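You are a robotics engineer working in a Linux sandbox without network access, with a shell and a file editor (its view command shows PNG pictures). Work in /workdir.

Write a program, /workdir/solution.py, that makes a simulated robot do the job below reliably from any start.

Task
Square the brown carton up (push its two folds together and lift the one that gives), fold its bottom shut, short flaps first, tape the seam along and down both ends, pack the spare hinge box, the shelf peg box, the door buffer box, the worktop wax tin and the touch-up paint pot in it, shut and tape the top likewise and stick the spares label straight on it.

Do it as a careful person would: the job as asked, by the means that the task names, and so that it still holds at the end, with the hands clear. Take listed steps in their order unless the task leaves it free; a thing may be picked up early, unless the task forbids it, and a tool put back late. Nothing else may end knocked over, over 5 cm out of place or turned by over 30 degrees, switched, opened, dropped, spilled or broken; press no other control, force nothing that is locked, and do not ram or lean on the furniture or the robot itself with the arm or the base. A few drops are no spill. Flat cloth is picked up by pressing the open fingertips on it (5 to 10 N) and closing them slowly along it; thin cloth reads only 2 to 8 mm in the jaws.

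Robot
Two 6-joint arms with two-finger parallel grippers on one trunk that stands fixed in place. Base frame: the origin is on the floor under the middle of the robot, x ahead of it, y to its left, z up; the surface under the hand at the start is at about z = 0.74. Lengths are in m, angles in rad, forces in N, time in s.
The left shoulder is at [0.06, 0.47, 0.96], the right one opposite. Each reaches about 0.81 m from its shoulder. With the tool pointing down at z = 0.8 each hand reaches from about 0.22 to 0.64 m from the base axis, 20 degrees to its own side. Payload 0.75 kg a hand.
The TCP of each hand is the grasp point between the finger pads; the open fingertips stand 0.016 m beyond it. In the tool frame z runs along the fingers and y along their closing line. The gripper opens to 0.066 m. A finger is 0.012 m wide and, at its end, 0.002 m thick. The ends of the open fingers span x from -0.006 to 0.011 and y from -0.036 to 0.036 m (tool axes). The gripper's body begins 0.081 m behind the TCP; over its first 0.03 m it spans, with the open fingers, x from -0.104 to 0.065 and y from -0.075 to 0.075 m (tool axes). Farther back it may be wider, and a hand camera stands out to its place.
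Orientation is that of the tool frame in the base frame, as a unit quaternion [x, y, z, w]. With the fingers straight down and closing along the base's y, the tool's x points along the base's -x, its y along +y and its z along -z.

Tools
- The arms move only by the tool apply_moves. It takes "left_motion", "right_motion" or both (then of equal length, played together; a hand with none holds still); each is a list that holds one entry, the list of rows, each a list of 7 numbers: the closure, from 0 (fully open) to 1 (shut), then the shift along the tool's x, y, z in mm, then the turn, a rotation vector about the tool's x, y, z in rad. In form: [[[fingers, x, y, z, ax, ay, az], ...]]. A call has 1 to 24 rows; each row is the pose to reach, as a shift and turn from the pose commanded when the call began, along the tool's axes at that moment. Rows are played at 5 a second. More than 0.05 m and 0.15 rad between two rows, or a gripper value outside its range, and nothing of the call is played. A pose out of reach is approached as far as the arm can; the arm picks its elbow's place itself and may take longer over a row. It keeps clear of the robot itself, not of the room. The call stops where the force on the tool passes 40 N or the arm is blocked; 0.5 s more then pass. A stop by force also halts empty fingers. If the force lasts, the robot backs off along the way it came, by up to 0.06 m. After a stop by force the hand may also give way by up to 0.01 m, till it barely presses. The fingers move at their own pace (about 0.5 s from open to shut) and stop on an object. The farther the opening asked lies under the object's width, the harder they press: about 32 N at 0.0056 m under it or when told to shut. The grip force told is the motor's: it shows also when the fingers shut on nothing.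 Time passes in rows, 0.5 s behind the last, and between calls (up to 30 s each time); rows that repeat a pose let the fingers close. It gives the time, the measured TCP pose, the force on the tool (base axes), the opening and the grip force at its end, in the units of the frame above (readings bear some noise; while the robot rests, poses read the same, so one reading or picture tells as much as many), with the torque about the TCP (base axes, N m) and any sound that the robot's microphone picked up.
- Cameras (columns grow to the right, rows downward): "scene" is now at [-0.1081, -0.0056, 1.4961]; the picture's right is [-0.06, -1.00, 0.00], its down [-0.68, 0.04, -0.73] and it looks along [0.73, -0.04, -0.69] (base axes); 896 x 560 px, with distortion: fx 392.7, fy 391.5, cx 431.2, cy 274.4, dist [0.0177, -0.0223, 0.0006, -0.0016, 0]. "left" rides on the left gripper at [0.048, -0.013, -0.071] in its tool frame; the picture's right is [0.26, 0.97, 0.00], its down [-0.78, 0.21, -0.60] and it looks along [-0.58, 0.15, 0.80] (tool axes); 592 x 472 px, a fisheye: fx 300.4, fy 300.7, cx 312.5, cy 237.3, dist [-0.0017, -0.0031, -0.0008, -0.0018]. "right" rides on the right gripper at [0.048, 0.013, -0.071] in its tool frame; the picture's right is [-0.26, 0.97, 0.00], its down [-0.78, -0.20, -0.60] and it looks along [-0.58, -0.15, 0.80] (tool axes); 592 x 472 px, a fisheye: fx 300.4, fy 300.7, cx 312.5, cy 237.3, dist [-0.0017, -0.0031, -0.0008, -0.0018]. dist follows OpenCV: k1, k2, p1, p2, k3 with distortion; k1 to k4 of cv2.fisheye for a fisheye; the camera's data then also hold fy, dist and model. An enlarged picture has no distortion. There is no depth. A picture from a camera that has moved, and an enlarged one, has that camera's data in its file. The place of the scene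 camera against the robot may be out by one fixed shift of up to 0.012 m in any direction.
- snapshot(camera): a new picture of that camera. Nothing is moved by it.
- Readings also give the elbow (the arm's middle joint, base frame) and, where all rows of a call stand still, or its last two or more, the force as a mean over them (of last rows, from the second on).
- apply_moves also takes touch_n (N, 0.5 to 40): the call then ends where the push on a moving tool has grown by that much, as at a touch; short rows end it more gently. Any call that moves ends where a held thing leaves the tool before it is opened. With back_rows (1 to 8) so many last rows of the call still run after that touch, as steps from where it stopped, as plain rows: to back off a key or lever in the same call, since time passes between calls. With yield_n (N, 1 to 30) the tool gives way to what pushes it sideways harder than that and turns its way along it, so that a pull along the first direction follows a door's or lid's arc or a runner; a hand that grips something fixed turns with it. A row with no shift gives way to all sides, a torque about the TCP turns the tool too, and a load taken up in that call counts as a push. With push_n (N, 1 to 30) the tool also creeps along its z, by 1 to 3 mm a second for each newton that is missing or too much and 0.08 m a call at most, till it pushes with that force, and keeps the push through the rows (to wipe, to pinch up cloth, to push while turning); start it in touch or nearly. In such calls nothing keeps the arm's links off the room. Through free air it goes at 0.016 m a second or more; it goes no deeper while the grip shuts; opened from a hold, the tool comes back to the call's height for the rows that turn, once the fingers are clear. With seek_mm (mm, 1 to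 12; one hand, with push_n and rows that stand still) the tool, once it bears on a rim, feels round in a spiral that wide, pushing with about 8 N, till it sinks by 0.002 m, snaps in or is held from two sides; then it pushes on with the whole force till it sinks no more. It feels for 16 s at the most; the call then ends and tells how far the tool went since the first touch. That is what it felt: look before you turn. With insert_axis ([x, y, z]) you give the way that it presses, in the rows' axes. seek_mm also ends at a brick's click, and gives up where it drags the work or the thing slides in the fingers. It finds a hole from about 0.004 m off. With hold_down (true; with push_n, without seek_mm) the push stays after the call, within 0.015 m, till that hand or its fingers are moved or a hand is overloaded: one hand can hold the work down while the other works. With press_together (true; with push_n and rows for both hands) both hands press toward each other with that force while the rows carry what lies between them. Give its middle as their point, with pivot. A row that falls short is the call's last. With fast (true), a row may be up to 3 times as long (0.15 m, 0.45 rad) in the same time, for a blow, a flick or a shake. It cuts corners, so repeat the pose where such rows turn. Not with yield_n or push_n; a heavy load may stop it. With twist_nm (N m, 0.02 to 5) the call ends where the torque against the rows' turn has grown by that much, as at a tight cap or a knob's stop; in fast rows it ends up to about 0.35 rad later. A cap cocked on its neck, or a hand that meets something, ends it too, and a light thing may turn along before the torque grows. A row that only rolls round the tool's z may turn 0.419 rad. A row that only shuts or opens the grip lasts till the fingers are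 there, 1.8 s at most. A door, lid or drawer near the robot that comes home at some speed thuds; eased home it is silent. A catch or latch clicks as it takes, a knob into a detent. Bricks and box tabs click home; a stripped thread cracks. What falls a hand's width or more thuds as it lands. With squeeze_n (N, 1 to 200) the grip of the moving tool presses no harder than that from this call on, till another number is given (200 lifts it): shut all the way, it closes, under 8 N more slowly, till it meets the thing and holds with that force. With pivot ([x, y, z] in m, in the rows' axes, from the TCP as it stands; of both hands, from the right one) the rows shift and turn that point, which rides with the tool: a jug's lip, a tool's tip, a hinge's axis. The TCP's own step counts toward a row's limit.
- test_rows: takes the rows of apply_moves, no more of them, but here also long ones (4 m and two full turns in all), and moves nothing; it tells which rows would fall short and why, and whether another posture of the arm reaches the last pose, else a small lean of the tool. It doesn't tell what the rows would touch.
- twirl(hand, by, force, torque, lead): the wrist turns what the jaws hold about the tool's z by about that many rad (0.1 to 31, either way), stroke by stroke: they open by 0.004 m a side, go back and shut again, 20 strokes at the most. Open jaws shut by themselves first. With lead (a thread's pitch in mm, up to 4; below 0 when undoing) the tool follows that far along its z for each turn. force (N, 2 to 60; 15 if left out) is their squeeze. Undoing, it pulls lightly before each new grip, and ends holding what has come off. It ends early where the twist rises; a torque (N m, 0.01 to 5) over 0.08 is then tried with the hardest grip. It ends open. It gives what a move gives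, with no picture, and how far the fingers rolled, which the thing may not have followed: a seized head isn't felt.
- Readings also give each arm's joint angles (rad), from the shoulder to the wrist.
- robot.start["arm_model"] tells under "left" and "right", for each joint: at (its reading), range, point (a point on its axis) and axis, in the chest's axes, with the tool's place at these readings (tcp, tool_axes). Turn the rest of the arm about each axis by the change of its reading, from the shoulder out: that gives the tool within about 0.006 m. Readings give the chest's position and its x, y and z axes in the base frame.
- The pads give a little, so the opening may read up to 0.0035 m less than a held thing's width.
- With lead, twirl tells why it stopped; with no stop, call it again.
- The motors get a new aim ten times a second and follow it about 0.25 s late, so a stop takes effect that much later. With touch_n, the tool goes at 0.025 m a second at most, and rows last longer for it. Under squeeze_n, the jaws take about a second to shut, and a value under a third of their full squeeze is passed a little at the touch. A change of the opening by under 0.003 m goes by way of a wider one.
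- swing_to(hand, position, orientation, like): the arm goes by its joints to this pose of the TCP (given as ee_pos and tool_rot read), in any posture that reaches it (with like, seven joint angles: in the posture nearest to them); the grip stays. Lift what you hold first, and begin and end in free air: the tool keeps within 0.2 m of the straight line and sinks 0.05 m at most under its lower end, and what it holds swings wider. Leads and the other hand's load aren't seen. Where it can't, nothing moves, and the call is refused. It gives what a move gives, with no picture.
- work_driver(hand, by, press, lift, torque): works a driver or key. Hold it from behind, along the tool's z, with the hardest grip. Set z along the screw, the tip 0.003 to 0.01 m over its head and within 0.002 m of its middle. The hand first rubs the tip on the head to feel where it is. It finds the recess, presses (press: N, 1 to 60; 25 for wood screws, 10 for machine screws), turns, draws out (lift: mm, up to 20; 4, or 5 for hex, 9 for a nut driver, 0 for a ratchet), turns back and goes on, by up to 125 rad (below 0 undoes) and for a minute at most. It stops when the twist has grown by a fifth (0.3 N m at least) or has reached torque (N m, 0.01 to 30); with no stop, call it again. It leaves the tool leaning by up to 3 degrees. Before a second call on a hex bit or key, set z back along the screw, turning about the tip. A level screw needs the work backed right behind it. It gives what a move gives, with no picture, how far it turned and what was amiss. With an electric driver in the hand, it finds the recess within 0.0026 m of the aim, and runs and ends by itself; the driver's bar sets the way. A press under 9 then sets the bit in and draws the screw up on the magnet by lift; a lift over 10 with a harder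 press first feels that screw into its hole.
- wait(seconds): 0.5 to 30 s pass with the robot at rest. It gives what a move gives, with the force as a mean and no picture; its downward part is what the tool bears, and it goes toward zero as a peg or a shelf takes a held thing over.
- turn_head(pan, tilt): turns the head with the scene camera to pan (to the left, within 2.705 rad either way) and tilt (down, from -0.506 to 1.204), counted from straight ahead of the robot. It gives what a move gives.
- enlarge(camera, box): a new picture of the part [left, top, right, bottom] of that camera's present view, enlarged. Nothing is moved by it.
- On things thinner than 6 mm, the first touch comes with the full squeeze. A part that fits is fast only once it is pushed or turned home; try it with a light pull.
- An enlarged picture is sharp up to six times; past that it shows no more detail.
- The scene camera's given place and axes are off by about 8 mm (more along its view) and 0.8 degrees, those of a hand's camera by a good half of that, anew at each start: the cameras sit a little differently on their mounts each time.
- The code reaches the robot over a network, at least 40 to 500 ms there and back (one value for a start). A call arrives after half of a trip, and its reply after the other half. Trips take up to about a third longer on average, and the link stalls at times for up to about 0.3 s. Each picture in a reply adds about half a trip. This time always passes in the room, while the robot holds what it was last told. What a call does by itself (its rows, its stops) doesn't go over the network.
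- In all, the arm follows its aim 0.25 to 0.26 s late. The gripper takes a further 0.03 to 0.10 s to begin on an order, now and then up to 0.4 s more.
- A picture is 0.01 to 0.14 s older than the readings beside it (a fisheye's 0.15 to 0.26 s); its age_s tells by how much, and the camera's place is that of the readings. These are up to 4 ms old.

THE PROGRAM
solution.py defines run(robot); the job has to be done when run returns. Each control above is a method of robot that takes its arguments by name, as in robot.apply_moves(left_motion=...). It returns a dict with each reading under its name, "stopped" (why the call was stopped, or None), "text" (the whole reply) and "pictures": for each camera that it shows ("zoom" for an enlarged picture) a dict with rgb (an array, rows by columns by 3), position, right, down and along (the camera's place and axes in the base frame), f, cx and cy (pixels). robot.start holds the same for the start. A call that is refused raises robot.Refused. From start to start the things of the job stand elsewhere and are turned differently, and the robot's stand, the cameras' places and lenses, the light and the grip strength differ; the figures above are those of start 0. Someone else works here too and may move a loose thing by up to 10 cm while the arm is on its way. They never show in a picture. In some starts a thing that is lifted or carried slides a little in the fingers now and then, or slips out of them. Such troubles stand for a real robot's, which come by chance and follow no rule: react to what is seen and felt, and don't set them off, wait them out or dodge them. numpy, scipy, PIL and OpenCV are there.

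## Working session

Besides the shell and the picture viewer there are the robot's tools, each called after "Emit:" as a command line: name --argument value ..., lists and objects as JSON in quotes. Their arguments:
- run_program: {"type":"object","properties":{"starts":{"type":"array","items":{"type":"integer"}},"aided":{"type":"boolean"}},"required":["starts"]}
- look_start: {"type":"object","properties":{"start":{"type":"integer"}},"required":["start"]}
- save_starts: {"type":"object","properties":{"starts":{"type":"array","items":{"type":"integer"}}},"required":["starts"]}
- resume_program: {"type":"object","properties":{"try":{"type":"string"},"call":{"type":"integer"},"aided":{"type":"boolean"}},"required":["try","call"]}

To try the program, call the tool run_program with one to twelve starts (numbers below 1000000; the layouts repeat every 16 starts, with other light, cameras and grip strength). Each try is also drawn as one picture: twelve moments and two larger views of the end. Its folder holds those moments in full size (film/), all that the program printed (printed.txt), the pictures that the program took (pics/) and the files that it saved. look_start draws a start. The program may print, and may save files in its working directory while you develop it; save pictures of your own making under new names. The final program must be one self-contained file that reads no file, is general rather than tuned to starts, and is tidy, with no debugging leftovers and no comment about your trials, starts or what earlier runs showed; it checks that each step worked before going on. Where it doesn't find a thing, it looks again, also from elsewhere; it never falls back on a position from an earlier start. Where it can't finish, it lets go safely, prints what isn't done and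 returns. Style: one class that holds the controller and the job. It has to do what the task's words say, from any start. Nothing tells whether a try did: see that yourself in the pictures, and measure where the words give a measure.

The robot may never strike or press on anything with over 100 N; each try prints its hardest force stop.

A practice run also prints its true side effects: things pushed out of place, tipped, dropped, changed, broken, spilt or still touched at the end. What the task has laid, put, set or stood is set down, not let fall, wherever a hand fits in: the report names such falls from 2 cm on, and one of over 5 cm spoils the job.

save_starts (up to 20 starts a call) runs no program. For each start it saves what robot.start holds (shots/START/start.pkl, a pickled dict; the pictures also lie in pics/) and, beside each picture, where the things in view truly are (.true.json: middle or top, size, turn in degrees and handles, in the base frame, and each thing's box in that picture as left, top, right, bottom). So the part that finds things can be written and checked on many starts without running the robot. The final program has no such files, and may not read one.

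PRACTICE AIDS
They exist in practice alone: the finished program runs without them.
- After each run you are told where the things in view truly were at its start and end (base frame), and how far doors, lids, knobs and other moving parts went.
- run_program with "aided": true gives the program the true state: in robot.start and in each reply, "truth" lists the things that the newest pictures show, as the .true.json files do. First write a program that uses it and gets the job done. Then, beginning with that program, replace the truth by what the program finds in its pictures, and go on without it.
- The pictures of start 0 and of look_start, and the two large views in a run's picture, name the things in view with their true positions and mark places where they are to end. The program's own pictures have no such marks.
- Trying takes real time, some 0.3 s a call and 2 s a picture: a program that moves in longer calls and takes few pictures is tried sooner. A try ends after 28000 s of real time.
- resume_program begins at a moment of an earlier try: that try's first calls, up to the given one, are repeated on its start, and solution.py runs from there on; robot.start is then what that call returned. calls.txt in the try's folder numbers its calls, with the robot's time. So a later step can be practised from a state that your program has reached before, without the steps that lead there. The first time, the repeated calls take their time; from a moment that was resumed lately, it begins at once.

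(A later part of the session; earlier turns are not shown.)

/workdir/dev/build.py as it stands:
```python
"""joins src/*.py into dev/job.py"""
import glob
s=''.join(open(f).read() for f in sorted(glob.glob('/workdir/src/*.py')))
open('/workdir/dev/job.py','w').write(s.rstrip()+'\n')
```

```bash
cd /workdir; ls; wc -l src/*.py; cat dev/dev.py; cat solution.py
```

```text
dev
pics
runs
shots
solution.py
src
src_140
start0
tmp
    86 src/00_head.py
   211 src/10_geom.py
   331 src/20_vision.py
   293 src/30_motion.py
   220 src/40_eyes.py
   138 src/50_goods.py
   289 src/60_carton.py
   214 src/70_flaps.py
   179 src/75_tape.py
   133 src/80_pack.py
   111 src/90_job.py
  2205 total
"""development wrapper round job.Packer: state per call, truth, debug pictures"""
import sys,os,glob,pickle,json,time; sys.path.insert(0,'/workdir/dev')
import build
from job import *
import job
np.set_printoptions(precision=4,suppress=True,linewidth=170)
from base import project as proj0
D=np.radians
class Dev(Packer):
    verbose=False
    SKIP=('robot','now','n','_v')
    def __init__(s,robot,resume=None):
        s.n=0; s.truth={}; s.st={}
        Packer.__init__(s,robot); s.settruth(robot.start)
        if resume and robot.start['clock']>0:
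            s.n=resume[1]; st={}
            with open(glob.glob(f'/workdir/runs/{resume[0]}*/state.pkl')[0],'rb') as fh:
                while True:
                    try: k,v=pickle.load(fh); st[k]=v
                    except Exception: break
            for k in sorted(st):
                if k<s.n:
                    with open('state.pkl','ab') as g: pickle.dump((k,st[k]),g)
            s.__dict__.update(pickle.loads(st[s.n]))
    def settruth(s,r):
        if isinstance(r.get('truth'),list):
            s.truth={t['name']:t for t in r['truth']}; s.st.setdefault('seen',{}).update(s.truth)
    def save(s):
        with open('state.pkl','ab') as f: pickle.dump((s.n,pickle.dumps({'_now':{k:v for k,v in s.now.items() if k not in('pictures','truth')},**{k:v for k,v in s.__dict__.items() if k not in s.SKIP and k!='_now'}})),f)
    def call(s,name,**kw):
        s.n+=1
        try: r=Packer.call(s,name,**kw)
        except NoRoom: s.n-=1; raise
        if name in('snapshot','enlarge'): s.settruth(r)
        s.save()
        if s.__class__.watch and name in('apply_moves','wait') and 'travel' not in [f.function for f in __import__('inspect').stack(0)]:
            now=s.now; s.view(s.__class__.watch[0],s.__class__.watch[1],True); s.now=now; fr=[sys._getframe(k) for k in range(1,8) if len(__import__('inspect').stack(0))>k]
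            fr=next((f for f in fr if f.f_code.co_name not in('play','move','go','by','grip','call','wrapped')),fr[-1]); s.brief(f'{fr.f_code.co_name[:6]}:{fr.f_lineno}')
        return r
    watch=None; split=False
    def gun_truth(s):
        t=s.truth.get('blue tape gun'); G0=s.at('right')@inverse(s.held['right'].grip)
        if not t or 'handles' not in t: return None
        c=np.array(t['centre']); h=np.array(t['handles'][0])
        def res(x):
            R=Rotation.from_rotvec(x).as_matrix()@G0[:3,:3]
            return np.r_[(R@[-0.0943,-0.0168,-0.004]-(h-c))/0.0005,wrap(np.arctan2(R[1,0],R[0,0])-D(t['yaw']))/0.008*np.hypot(R[0,0],R[1,0]),(np.arccos(np.clip(R[2,2],-1,1))-D(t['tilt']))/0.008]
        return pose(c,Rotation.from_rotvec(least_squares(res,np.zeros(3)).x).as_matrix()@G0[:3,:3])
    def rollers(s):
        _,f,n=s.frame(); A=np.array([f,n,Z]); o=''; O=s.top(); t=s.truth.get('brown carton')
        for tag,G in (('est',s.at('right')@inverse(s.held['right'].grip)),('true',s.gun_truth())):
            if G is None: continue
            if tag=='true' and t:
                f=min((k*heading(D(t['yaw'])) for k in (1,-1)),key=lambda v:-v@f); n=np.cross(Z,f); A=np.array([f,n,Z]); c=np.array(t['centre'])
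                O=min((c+k*(WIDTH+BOARD/2)*n for k in (1,-1)),key=lambda v:np.linalg.norm(v-O)); O[2]=s.top()[2]
            o+=f"{tag}{(A@(put(G,ROLLER)-O)*1000).round().astype(int).tolist()}p{np.degrees(np.arctan2(-G[2,0],G[:3,0]@f)):.0f}w{np.degrees(G[:3,2]@f):.0f},{np.degrees(G[2,2]):.0f} ".replace(', ',',')
        return o+f"g{s.gap('right')*1000:.1f}"
    def move(s,paths,push=None,**kw):
        if not s.split or any(isinstance(p,np.ndarray) for p in paths.values()): return Packer.move(s,paths,push=push,**kw)
        n=min(len(p) for p in paths.values()); F={h:np.broadcast_to((push or {}).get(h,0.0),(len(p),3)) for h,p in paths.items()}
        for k in range(0,n,s.split): Packer.move(s,{h:p[k:min(k+s.split,n)] for h,p in paths.items()},push={h:F[h][k:min(k+s.split,n)] for h in paths},**kw)
    def peek(s,P,way,hands=HANDS):
        """hand camera picture of a point from the side that way points to"""
        for h in hands:
            cam=np.array([0.048,-0.013 if h=='left' else 0.013,-0.071]); out=[]
            for d,az,el,dip,tw,roll in product((0.2,0.26),(0,30,-30,50,-50),(35,50),(80,60,40),(0,50,-50,100,-100),(1,-1)):
                w=heading(np.arctan2(way[1],way[0])+rad(az)); eye=P+d*dipped(w,-el); g=heading(np.arctan2(-w[1],-w[0])+rad(tw))
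                T=along(tool(eye,dipped(g,dip),roll*np.cross(Z,g)),-cam)
                if (T[:3,:3]@[-0.58,0,0.8])@unit(P-eye)>0.85: out.append([T])
            try: T=s.choose(h,out,0,near=0.03)
            except NoRoom: continue
            s.closure[h]=0.0; w=Dev.watch; Dev.watch=None; s.travel(h,T); pic=s.call('snapshot',camera=h)['pictures'][h]; d=P-pic['position']
            v=np.array([d@pic['right'],d@pic['down'],d@pic['along']]); r=np.hypot(*v[:2]); uv=v[:2]/r*np.arctan2(r,v[2])*pic['f']+[pic['cx'],pic['cy']]
            s.call('enlarge',camera=h,box=[int(x) for x in (max(uv[0]-130,0),max(uv[1]-100,0),min(uv[0]+130,592),min(uv[1]+100,472))]); s.park(h); Dev.watch=w; return
        print('no peek')
    def ends(s):
        _,f,n=s.frame()
        for k in (1,-1): s.peek(s.top()+k*0.124*f-0.03*Z,k*f,HANDS[::k])
    def brief(s,tag):
        T=s.truth; c=T.get('brown carton'); inv=s.carton.height!=UPRIGHT; names=('left','front','right','back') if inv else ('right','front','left','back')
        fl=' '.join('-' if v is None else f'{v:.0f}' for v in [T.get(f'brown carton {n} {"bottom" if inv else "top"} flap',{}).get('now') for n in names])
        h=' '.join(f"{h[0]}{(s.lag(h)*1000).round().astype(int).tolist()}F{np.round(s.now[h+'_ft_force']).astype(int).tolist()}".replace(' ','') for h in HANDS if np.linalg.norm(s.aim[h][:3,3]-PARKS[h])>0.02)
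        g=T.get('blue tape gun')
        if g and getattr(s.held.get('right'),'name','')=='tape gun' and 'grip' in vars(s.held['right']):
            h=h[h.index('r['):]+' '+s.rollers()
        print(f"{s.n} {tag} {s.carterr()} [{fl}] {h}",*re.findall(r"heard:.*",s.now['text']))
    def look(s,middle,half):
        v=Packer.look(s,middle,half)
        with open('views.pkl','ab') as f: pickle.dump(SimpleNamespace(eye=v.eye,f=v.f,centre=v.centre,size=v.size,table=s.table_tones,n=s.n,truth=s.truth,q={h:s.joints(h) for h in HANDS},gap={h:s.gap(h) for h in HANDS},middle=middle,half=half),f)
        s._v=v; return v
    def do(s,f,*a):
        try: f(*a); s.mark(f.__name__)
        except Trouble as e:
            import traceback; print('TROUBLE',f.__name__,e,[(t.name,t.lineno) for t in traceback.extract_tb(e.__traceback__)][1:4]); s.show(); s.look(WORK+0.1*Z,0.3); raise SystemExit
    def mark(s,tag): s.save(); print(f'== {tag} [{s.n}]')
    def show(s,tag='',hands=HANDS):
        o=f'[{s.n}] {tag}'
        for h in ([hands] if isinstance(hands,str) else hands):
            o+=f' | {h[0]} {s.at(h)[:3,3].round(3)} e{(s.lag(h)*1000).round(1)} {np.degrees(np.linalg.norm(turn_between(s.at(h),s.aim[h]))):.1f}d F{np.round(s.now[h+"_ft_force"])} g{s.gap(h)*1000:.1f}'
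        for l in s.now['text'].split('\n'):
            if not l.startswith(('clock','left_','right_','chest','head pan','left joints','right joints','stops so')) and 'f, cx and cy' not in l: o+=' // '+l
        print(o)
    def view(s,P,half=0.3,quiet=False):
        pic=s.st.get('scenepic')
        if pic is None: pic=s.st['scenepic']={k:v for k,v in s.call('snapshot',camera='scene')['pictures']['scene'].items() if k!='rgb'}
        uv=proj0(pic,P)[0]; w=half*pic['f']/np.linalg.norm(np.array(P)-pic['position']); h=w*0.75
        z=s.call('enlarge',camera='scene',box=[int(v) for v in (max(uv[0]-w,0),max(uv[1]-h,0),min(uv[0]+w,896),min(uv[1]+h,560))])
        if not quiet: s.tsum()
        return z['pictures']['zoom']
    def tsum(s):
        T=s.truth; g=lambda n:T.get("brown carton "+n,{}).get("now"); c=T.get("brown carton")
        f=lambda e:" ".join(k[0].upper()+str(g(k+" "+e+" flap")) for k in ("left","right","front","back") if g(k+" "+e+" flap") is not None)
        print(f"   T[{s.n}] wall",s.wall(),"| bot",f("bottom"),"| top",f("top"),"|","" if not c else (c["centre"],c["yaw"],c["tilt"]))
    def wall(s):
        g=lambda n:s.truth.get("brown carton "+n,{}).get("now")
        return g("left wall") or g("right wall") or (g("back wall") and round(180-g("back wall"),1))
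    def true_things(s):
        for n,t in s.st['seen'].items():
            if 'size' in t and 'centre' in t and not n.startswith('brown') and n!='spares label':
                s.things[n]=(flat(t['centre'],D(t['yaw'])),np.array(t['size'])/2)
    def lying(s):
        t=s.truth['brown carton']; a=heading(D(t['yaw'])); return np.array([*t['centre'][:2],0.74]),a,np.cross(Z,a)
    def choose(s,hand,paths,closure=None,without=(),**kw):
        try: return Packer.choose(s,hand,paths,closure,without,**kw)
        except Trouble:
            names=['table']+[n for n in s.things if n not in without]+['other']
            for p in paths[:4*s.verbose]:
                room,tr=best_track(hand,p)
                c=None if tr is None else s.clearances(hand,tr,closure,('table',*without)).min(axis=0)
                print('# room',round(room,2),None if tr is None else (len(tr),{n:round(float(v),3) for n,v in zip(names,c) if v<0.01}))
            raise
    def see_carton(s,*a,**k):
        k0=k.get('least',0.2); t0=time.time()
        try: v=Packer.see_carton(s,*a,**k)
        finally:
            v=s.__dict__.pop('_v'); 
            lines=carton_points(carton_lines(v,s.faces(),s.carton.row,s.carton.height),[s.carton.row],s.carton.height)[0]
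            s.overlay(v,lines); r=s.carton.row
            print(f'[{s.n}] C {r[0]:.3f} {r[1]:.3f} {np.degrees(r[2]):.0f} {np.degrees(r[3]):.0f} f{edge_fit(v,lines):.2f} {s.carterr()}{s.flaperr()}')
        return v
    def overlay(s,v,lines):
        im=v.rgb.copy()
        for l in project(v,lines): cv2.line(im,tuple((l[0]*16).astype(int)),tuple(((l[0]+0.4*(l[1]-l[0]))*16).astype(int)),(0,255,255),1,cv2.LINE_AA,4)
        cv2.imwrite(f'o{s.n:04d}.jpg',im[...,::-1])
    def flaperr(s):
        if s.carton.height is None: return ''
        inv=s.carton.height==INVERTED; names=('left','front','right','back') if inv else ('right','front','left','back')
        t=[s.truth.get(f'brown carton {n} {"bottom" if inv else "top"} flap',{}).get('now') for n in names]
        return ' |'+' '.join(f'{np.degrees(b):.0f}/'+('-' if v is None else f'{v:.0f}') for b,v in zip(s.carton.upper,t))
    def carterr(s):
        t=s.truth.get('brown carton')
        if t is None: return '?'
        x,y,yaw,ph=s.carton.row; w=s.wall()
        if s.carton.height is None: return f"e{(x-t['centre'][0])*1000:.0f},{(y-t['centre'][1])*1000:.0f},{np.degrees(yaw)-t['yaw']:.0f} w{w} t{t['tilt']}"
        d=min((np.array([x,y])+k*(WIDTH*heading(yaw+ph)+BOARD/2*heading(yaw+np.pi/2))[:2]-t['centre'][:2] for k in (1,-1)),key=np.linalg.norm)
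        return f"e{d[0]*1000:.0f},{d[1]*1000:.0f},{np.degrees(wrap(yaw-D(t['yaw']),np.pi)):.0f} w{w} t{t['tilt']}"
    def report(s):
        for n,(T,h) in s.things.items():
            t=s.st.get('seen',{}).get({'tape gun':'blue tape gun'}.get(n,n))
            if n=='tape gun': T=s.gun
            if n=='label feeder': t=s.st.get('seen',{}).get('spares label'); T=s.label@flat([0,0,0],-np.pi/2)
            if t and 'centre' in t: print(n[:12],((T[:3,3]-t['centre'])*1000).round(1)[:2],round(float(np.degrees(wrap(yaw_of(T)-D(t['yaw']),np.pi))),1),end='; ')
        print('edge',round(s.edge,3),round(s.left_edge,3),'leaflet',s.things['leaflet'][0][:2,3].round(2),round(np.degrees(yaw_of(s.things['leaflet'][0]))),s.things['leaflet'][1].round(2))
    def true_up(s,h):
        e=s.lag(h); n=s.n; Packer.true_up(s,h)
        if s.n>n: print(f'[{n}] trim {h[0]}',(e*1000).round(),s.n-n,(s.lag(h)*1000).round(),s.q[h][4].round(2))
    def touch_table(s,h,T):
        try: return Packer.touch_table(s,h,T)
        finally: print(f'[{s.n}] touch {h} {T[:2,3].round(2)} z {(finger_ends(s.at(h),s.gap(h))[:,2].min()-0.74)*1000:.1f} lag {s.lag(h)[2]*1000:.1f} F {np.round(s.now[h+"_ft_force"])}')

def full(robot,resume=None,fn=None):
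    """whole job; details to log.txt, only troubles printed"""
    import builtins,traceback,dev
    log=open('log.txt','w',buffering=1); s=Dev(robot,resume); t0=time.time(); real=builtins.print
    def quiet(*a,**k): real(*a,**k,file=log)
    def loud(*a,**k):
        e=sys.exc_info()[1]; where=[] if e is None else [f'{t.name}:{t.lineno}' for t in traceback.extract_tb(e.__traceback__) if t.name not in('insist','attempt','work','wrapped','call','play','check_move','move','go')][:5]
        for f in (log,sys.stdout): real(f'[{s.n}]',*[str(x).split(' Not done')[0][:130] for x in a],*where,file=f)
    dev.print=quiet; job.print=loud
    for name in 'survey clear_table clear_away lay_ready push_folds stand_up square slide shut_short_flaps shut_long_flaps take_gun fetch_gun see_gun tape_seam turn_over spread_long_flaps pack take_label lay_label label_carton'.split():
        def wrapped(self,*a,_f=getattr(Packer,name),_n=name):
            r=_f(self,*a); self.save(); quiet(f'== {_n} {a[0] if _n in("pack","clear_away") else ""} [{self.n}] {time.time()-t0:.0f}s')
            if _n=='survey': self.report()
            if _n=='tape_seam':
                real(f'[{self.n}] tape',self.heard.replace('heard:','|').replace('rip, ','r').replace('rip','r'))
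                if Dev.peeks: self.ends(); self.save()
            if _n=='pack' and a[0] in self.truth: quiet((inverse(self.berth(a[0]))@np.r_[self.truth[a[0]]['centre'],1]*1000).round()[:3],self.truth[a[0]].get('tilt'),round(self.drift,4))
            return r
        wrapped.__name__=name; setattr(Dev,name,wrapped)
    try: (fn or Packer.work)(s)
    except Exception: real(f'[{s.n}]',traceback.format_exc()[-700:])
    s.look(WORK+0.05*Z,0.3); real(f'{time.time()-t0:.0f}s real')
Dev.peeks=True
def tape_log(s,tag):
    _,f,n=s.frame(); Packer.look(s,s.top()+0.05*Z,0.25); t=s.truth.get('brown carton'); F=np.array(s.now['right_ft_force']); d='?'
    if t:
        c=np.array(t['centre']); s.st.setdefault('c0',c); d=f"{(c-s.st['c0'])@f*1000:.0f}"
    print(f"  T{s.n} {tag} {s.rollers()} F{F@f:.0f},{F[2]:.0f} d{d} L{s.lag('left')@f*1000:.0f},{s.now['left_ft_force'][2]:.0f}",s.now['text'].count('short by')*'!',s.heard.replace('heard:','').replace('rip','r').replace(', ','').replace(' ',''))
def roll_logged(s,marks,effort=1.0):
    if marks==TAPE_OVER[1:]: s.st.pop('c0',None)
    heard=''
    for part in ([[m] for m in marks] if Dev.apart else [marks]):
        h=Packer.roll_tape(s,part,effort); heard+=h; tape_log(s,f'{part[-1][0]},{part[-1][2]}')
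    s.heard=heard; return heard
def experiment(s):
    Dev.apart=0; drop=np.random.default_rng().uniform()<0.3
    def back(s):
        if drop and s.carton.height==INVERTED and not s.st.get('dropped'):
            s.st['dropped']=1; job.print('test drop'); T=s.held['right'].way_back[0]
            with suppress(Trouble): s.travel('right',shift(between(s.aim['right'],T,0.55),0.03*Z))
            with suppress(Trouble): s.grip(0,'right'); s.grip(1,'right')
        Packer.return_gun(s)
    Dev.return_gun=back
    def aside(s): Packer.hold_aside(s); tape_log(s,'aside')
    def follow(s): a=s.rollers(); h=s.heard; Packer.follow_gun(s); s.heard=h; print('  follow',s.n,a,'->',s.rollers())
    Dev.hold_aside=aside; Dev.roll_tape=roll_logged; Dev.follow_gun=follow
    Packer.work(s)

def gun_lying(s,tag=''):
    s.look([0.5,-0.55,0.8],0.36); t=s.truth['blue tape gun']; c=np.array(t['centre']); h=np.array(t['handles'][0]); k=1 if t['tilt']<90 else -1
    G=flat(c,np.arctan2(*(c-h)[1::-1])-k*np.arctan2(0.0168,0.0943))@nudge(np.array([0,0,0,np.pi*(k<0),0,0]))
    job.print(tag,c,t['yaw'],t['tilt'],'pitch',round(np.degrees(np.arcsin(unit(h-c)[2]))),'gap',s.gap('right'),'tcp-h',round(np.linalg.norm(s.at('right')[:3,3]-h),3),s.heard); s.heard=''; return G
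def flip_test(s):
    s.face_table(); s.calibrate(12,False); s.survey(); home=s.gun
    for goal in (home@nudge(np.array([0,0,0,np.pi,0,0])),home):
        s.gun=gun_lying(s,'lying'); s.note_gun()
        for roll in (1, -1):
            with suppress(NoRoom if roll == 1 else ()):
                up, down = (s.choose("right", s.hoisting_paths(G, roll), 0, (*GUN_PARTS, "left"), near=0.008) for G in (s.gun, goal))
                break
        job.print('roll',roll,'dips',[round(np.degrees(np.arcsin(-p[1][2,2]))) for p in (up,down)])
        s.grasp_gun(up, down[:0:-1])
        s.go("right", up[2:5], step=0.015); gun_lying(s,'half')
        s.go("right", up[5:], step=0.015); gun_lying(s,'up')
        s.note_grip(tool(GUN_TAIL, X, roll * Y))
        s.travel('right',down[:0:-1]); gun_lying(s,'over')
        s.set_down("right", down[:0:-1])
        s.park("right")
        s.look(goal[:3,3],0.24)
    gun_lying(s,'end')
import sys; sys.path.insert(0,'/workdir/dev')
from dev import *
def run(robot): full(robot,fn=experiment)
```

```bash
cd /workdir; cat src/75_tape.py
```

```text
    # ---- the tape ----

    def gun_pose(self, roller, pitch, ahead):
        """The tool pose that brings the held gun's roller to a point, its nose pitched down by so many degrees."""
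        u, v = dipped(ahead, pitch), dipped(ahead, pitch - 90)
        return along(pose(roller, np.column_stack([u, v, np.cross(u, v)])), -ROLLER) @ self.held["right"].grip

    def note_grip(self, grip):
        self.held["right"].grip = grip
        self.load["right"] = (4.5, np.c_[put(inverse(grip), GUN_BALLS[:, :3]), GUN_BALLS[:, 3]])
        self.nose["right"] = put(inverse(grip), ROLLER)

    def grasp_gun(self, path, way_back):
        """Shut the jaws on the gun's handle at the second pose of a path."""
        self.closure["right"] = 0.0
        self.travel("right", path)
        if self.gun[2, 2] > 0:
            self.check_place("tape gun", "bluish", put(self.gun, drum(0.072, 0) + ROLL + 0.024 * Z), 0.14)
        self.go("right", path[1], step=0.01)
        self.grip(1, "right")
        if not 0.012 < self.gap("right") < 0.03:
            self.grip(0, "right")
            raise Trouble("the tape gun is not in the jaws")
        for name in GUN_PARTS:
            del self.things[name]
        self.held["right"] = SimpleNamespace(name="tape gun", way_back=way_back, opening=0)

    def hoisting_paths(self, G, roll):
        """The choices for taking a gun that lies at G by its tail, and hoisting it over its nose till it hangs."""
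        ahead, tail = G[:3, 0], put(G, GUN_TAIL)
        rises = [0.07 * Z] + [0.255 * (ahead - dipped(ahead, t)) for t in range(0, 76, 15)]
        return [[tool(tail + rise, dipped(ahead, dip), roll * G[:3, 1]) for rise in rises + [rises[-1] + 0.04 * Z]]
                for dip in (75, 60, 90, 45, 105, 120)]

    def fetch_gun(self):
        """Bring a fallen gun home; it swings in the jaws, and so can be laid on its plate whichever side it lay on."""
        for _ in range(3):
            self.find_gun()
            if steps(self.gun, self.gun_home, 0.04, 0.35) == 1:
                return
            for roll in (1, -1):
                with suppress(NoRoom if roll == 1 else ()):
                    up, down = (self.choose("right", self.hoisting_paths(G, roll), 0, (*GUN_PARTS, "left"), near=0.008)
                                for G in (self.gun, self.gun_home))
                    break
            self.grasp_gun(up, down[:0:-1])
            self.go("right", up[2:], step=0.015)
            self.note_grip(tool(GUN_TAIL, X, roll * Y))
            self.set_down("right", down[:0:-1])
            self.park("right")
        raise Trouble("the tape gun does not lie in its place")

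    def way_to_gun(self):
        """The way down to the gun's handle, and that for laying it back."""
        grips = {dip: tool(GUN_GRIP, dipped(X, dip), Y) for dip in (36, 41, 31, 46, 51, 56, 63, 70)}
        paths = [[shift(self.gun @ grip, 0.07 * Z), self.gun @ grip, shift(self.gun_home @ grip, 0.004 * (dip - 16) * Z),
                  self.gun_home @ grip] for dip, grip in grips.items()]
        return self.choose("right", paths, 0, (*GUN_PARTS, "left"), near=0.008)

    def take_gun(self):
        """Lift the tape gun by its handle, and see how it hangs; it sinks in the jaws till its tail bears on the hand."""
        self.find_gun()
        try:
            path = self.way_to_gun()
        except NoRoom:
            self.fetch_gun()
            path = self.way_to_gun()
        self.grasp_gun(path[:2], path[2:])
        self.note_grip(tool(GUN_GRIP, dipped(X, 31), Y))
        self.by("right", 0.16 * Z, step=0.02)
        self.see_gun()

    def gun_seat(self):
        """Where the middle of the gun's grip is on the tool."""
        return along(inverse(self.held["right"].grip), GUN_GRIP)

    def fit_gun(self, spread):
        """A view of the held gun, how far off its seat the edges of its side plate and its roll show it, and the fit."""
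        arcs = [drum(diameter, 0)[2:17] + ROLL - 0.025 * Z for diameter in (0.106, 0.072)]
        lines = dashes([edge for line in (GUN_PLATE, *arcs) for edge in zip(line, line[1:])]) - GUN_GRIP
        seat = self.at("right") @ self.gun_seat()
        view = self.look(put(seat, [0.13, 0, 0]), 0.19)
        view.hidden[:] = False
        return view, *fit_edges(view, lambda rows: np.array([put(seat @ nudge(row), lines) for row in rows]), np.zeros(6), spread)

    def see_gun(self):
        """Find how the gun sits in the jaws, from views of it in a few poses."""
        seat, plate, sights = self.gun_seat(), GUN_PLATE - GUN_GRIP, []
        for yaw in (45, 15, 65, 30):
            with suppress(NoRoom):
                self.travel("right", self.choose("right", [[self.gun_pose(np.array([0.5, y, z]), 55, heading(rad(yaw)))]
                                                           for y, z in product((-0.15, -0.25, -0.35), (0.98, 1.03))]))
                (view, off, fit), T = self.fit_gun([0.008, 0.006, 0.008, 0.05, 0.25, 0.06]), self.at("right")
                if fit > 0.3:
                    sights.append((view, T, project(view, put(T @ seat @ nudge(off), plate)), plate))
            if len(sights) > 1:
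                S, misfit = fit_outline(sights, [seat], np.array([0.003, 0.001, 0.003, 0.02, 0.08, 0.02]))
                if misfit < 0.003:
                    return self.note_grip(inverse(along(S, -GUN_GRIP)))
        raise Trouble("the tape gun is not to be seen in the hand")

    def follow_gun(self):
        """Take note of how far the gun has swung sideways in the jaws."""
        _, off, fit = self.fit_gun([0.004, 0.002, 0.001, 0.1, 0.25, 0.15])
        if fit > 0.3 and abs(off[4]) > 0.02:
            self.note_grip(inverse(along(self.gun_seat() @ nudge(off * [0, 0, 0, 0, 0.8, 0]), -GUN_GRIP)))

    def return_gun(self):
        try:
            self.set_down("right", self.held["right"].way_back)
        except Trouble as trouble:
            print(f"Fetching the tape gun, because {trouble}.")
            self.withdraw()
            with suppress(Trouble):
                self.attempt(self.fetch_gun)
        else:
            self.gun = self.gun_home
            self.note_gun()

    def tape_path(self, marks):
        top, yaw = flat(self.top(), self.carton.row[2]), self.carton.row[2]
        return [self.gun_pose(put(top, np.divide(place, 1000)), pitch, heading(yaw + rad(skew))) for *place, pitch, skew, _, _ in marks]

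    def last_marks(self):
        """The marks on to the near wall and down it, skewed no more than the hand needs to pass its shoulder."""
        for skew in (0, 4, 8, 12):
            marks = [(*place, pitch, skew * (pitch < 40), ahead, up) for *place, pitch, _, ahead, up in TAPE_OFF]
            _, track = follow("right", [self.aim["right"]] + self.tape_path(marks), self.q["right"])
            if self.clearances("right", track, None, (*self.things, "left")).min() > 0.012:
                break
        return marks

    def roll_tape(self, marks, effort=1.0):
        """Lead the roller along marks, and tell what was heard meanwhile."""
        self.heard, f = "", self.frame()[1]
        self.go("right", self.tape_path(marks), [effort * (ahead * f + up * Z) for *_, ahead, up in marks], step=0.006, turn=0.04)
        return self.heard

    def start_tape(self):
        """Press the roller on the far wall till the roll is heard to give, and go up over the edge; tells if the tape held."""
        self.roll_tape(TAPE_OVER[1:])
        for effort, higher in ((1, 0), (1.25, 4), (1.5, 8)):
            self.follow_gun()
            marks = [(x, z + higher, *rest) for x, z, *rest in TAPE_IN]
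            if "rip" in self.roll_tape(TAPE_OVER[1:] + marks, effort):
                heard = self.roll_tape(TAPE_UP, effort)
                self.follow_gun()
                return "rip" in heard + self.roll_tape(TAPE_ON) and "snap" not in heard + self.heard
            self.roll_tape(marks[:1] + TAPE_OVER[1:])
        raise Trouble("the tape does not catch")

    def hold_aside(self):
        """The left hand leaves the seam, and holds the carton beside it."""
        (_, f, n), T = self.frame(), self.aim["left"]
        aside = shift(T, 0.06 * n + 0.05 * f)
        self.go("left", [shift(T, 0.03 * Z + 0.03 * n), shift(aside, 0.03 * Z), shift(aside, 0.005 * Z)], step=0.012)
        self.go("left", aside, push=-24 * Z, step=0.004)

    def is_taped(self):
        """Whether tape shows all along the seam and down the near wall."""
        view, f = self.find_folded_carton(), self.frame()[1]
        seam = sample(coloured(view, "tape"), project(view, self.top() + np.linspace(0.114, -0.114, 20)[:, None] * f))
        leg = self.top() - (LENGTH + BOARD) * f - np.linspace(0.014, 0.038, 9)[:, None] * Z
        return seam.mean() > 0.9 and sample(coloured(view, "shaded tape"), project(view, leg)).mean() > 0.8

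    def tape_seam(self):
        """Tape up the far wall, along the seam and down the near wall, while the left hand holds the flaps."""
        self.insist(self.take_gun, partial(self.withdraw, "right"))
        self.see_carton(0.008, 3, 2)
        self.travel("right", self.tape_path(TAPE_OVER + TAPE_IN + TAPE_UP + TAPE_ON + TAPE_OFF))
        self.go("left", self.aim["left"], push=-22 * Z)
        held = self.start_tape()
        self.hold_aside()
        self.roll_tape(self.last_marks())
        self.by("left", 0.04 * Z + 0.03 * self.frame()[2], step=0.012)
        self.return_gun()
        if not (self.is_taped() and held):
            raise Trouble("the tape does not run along the seam and down both ends")
```

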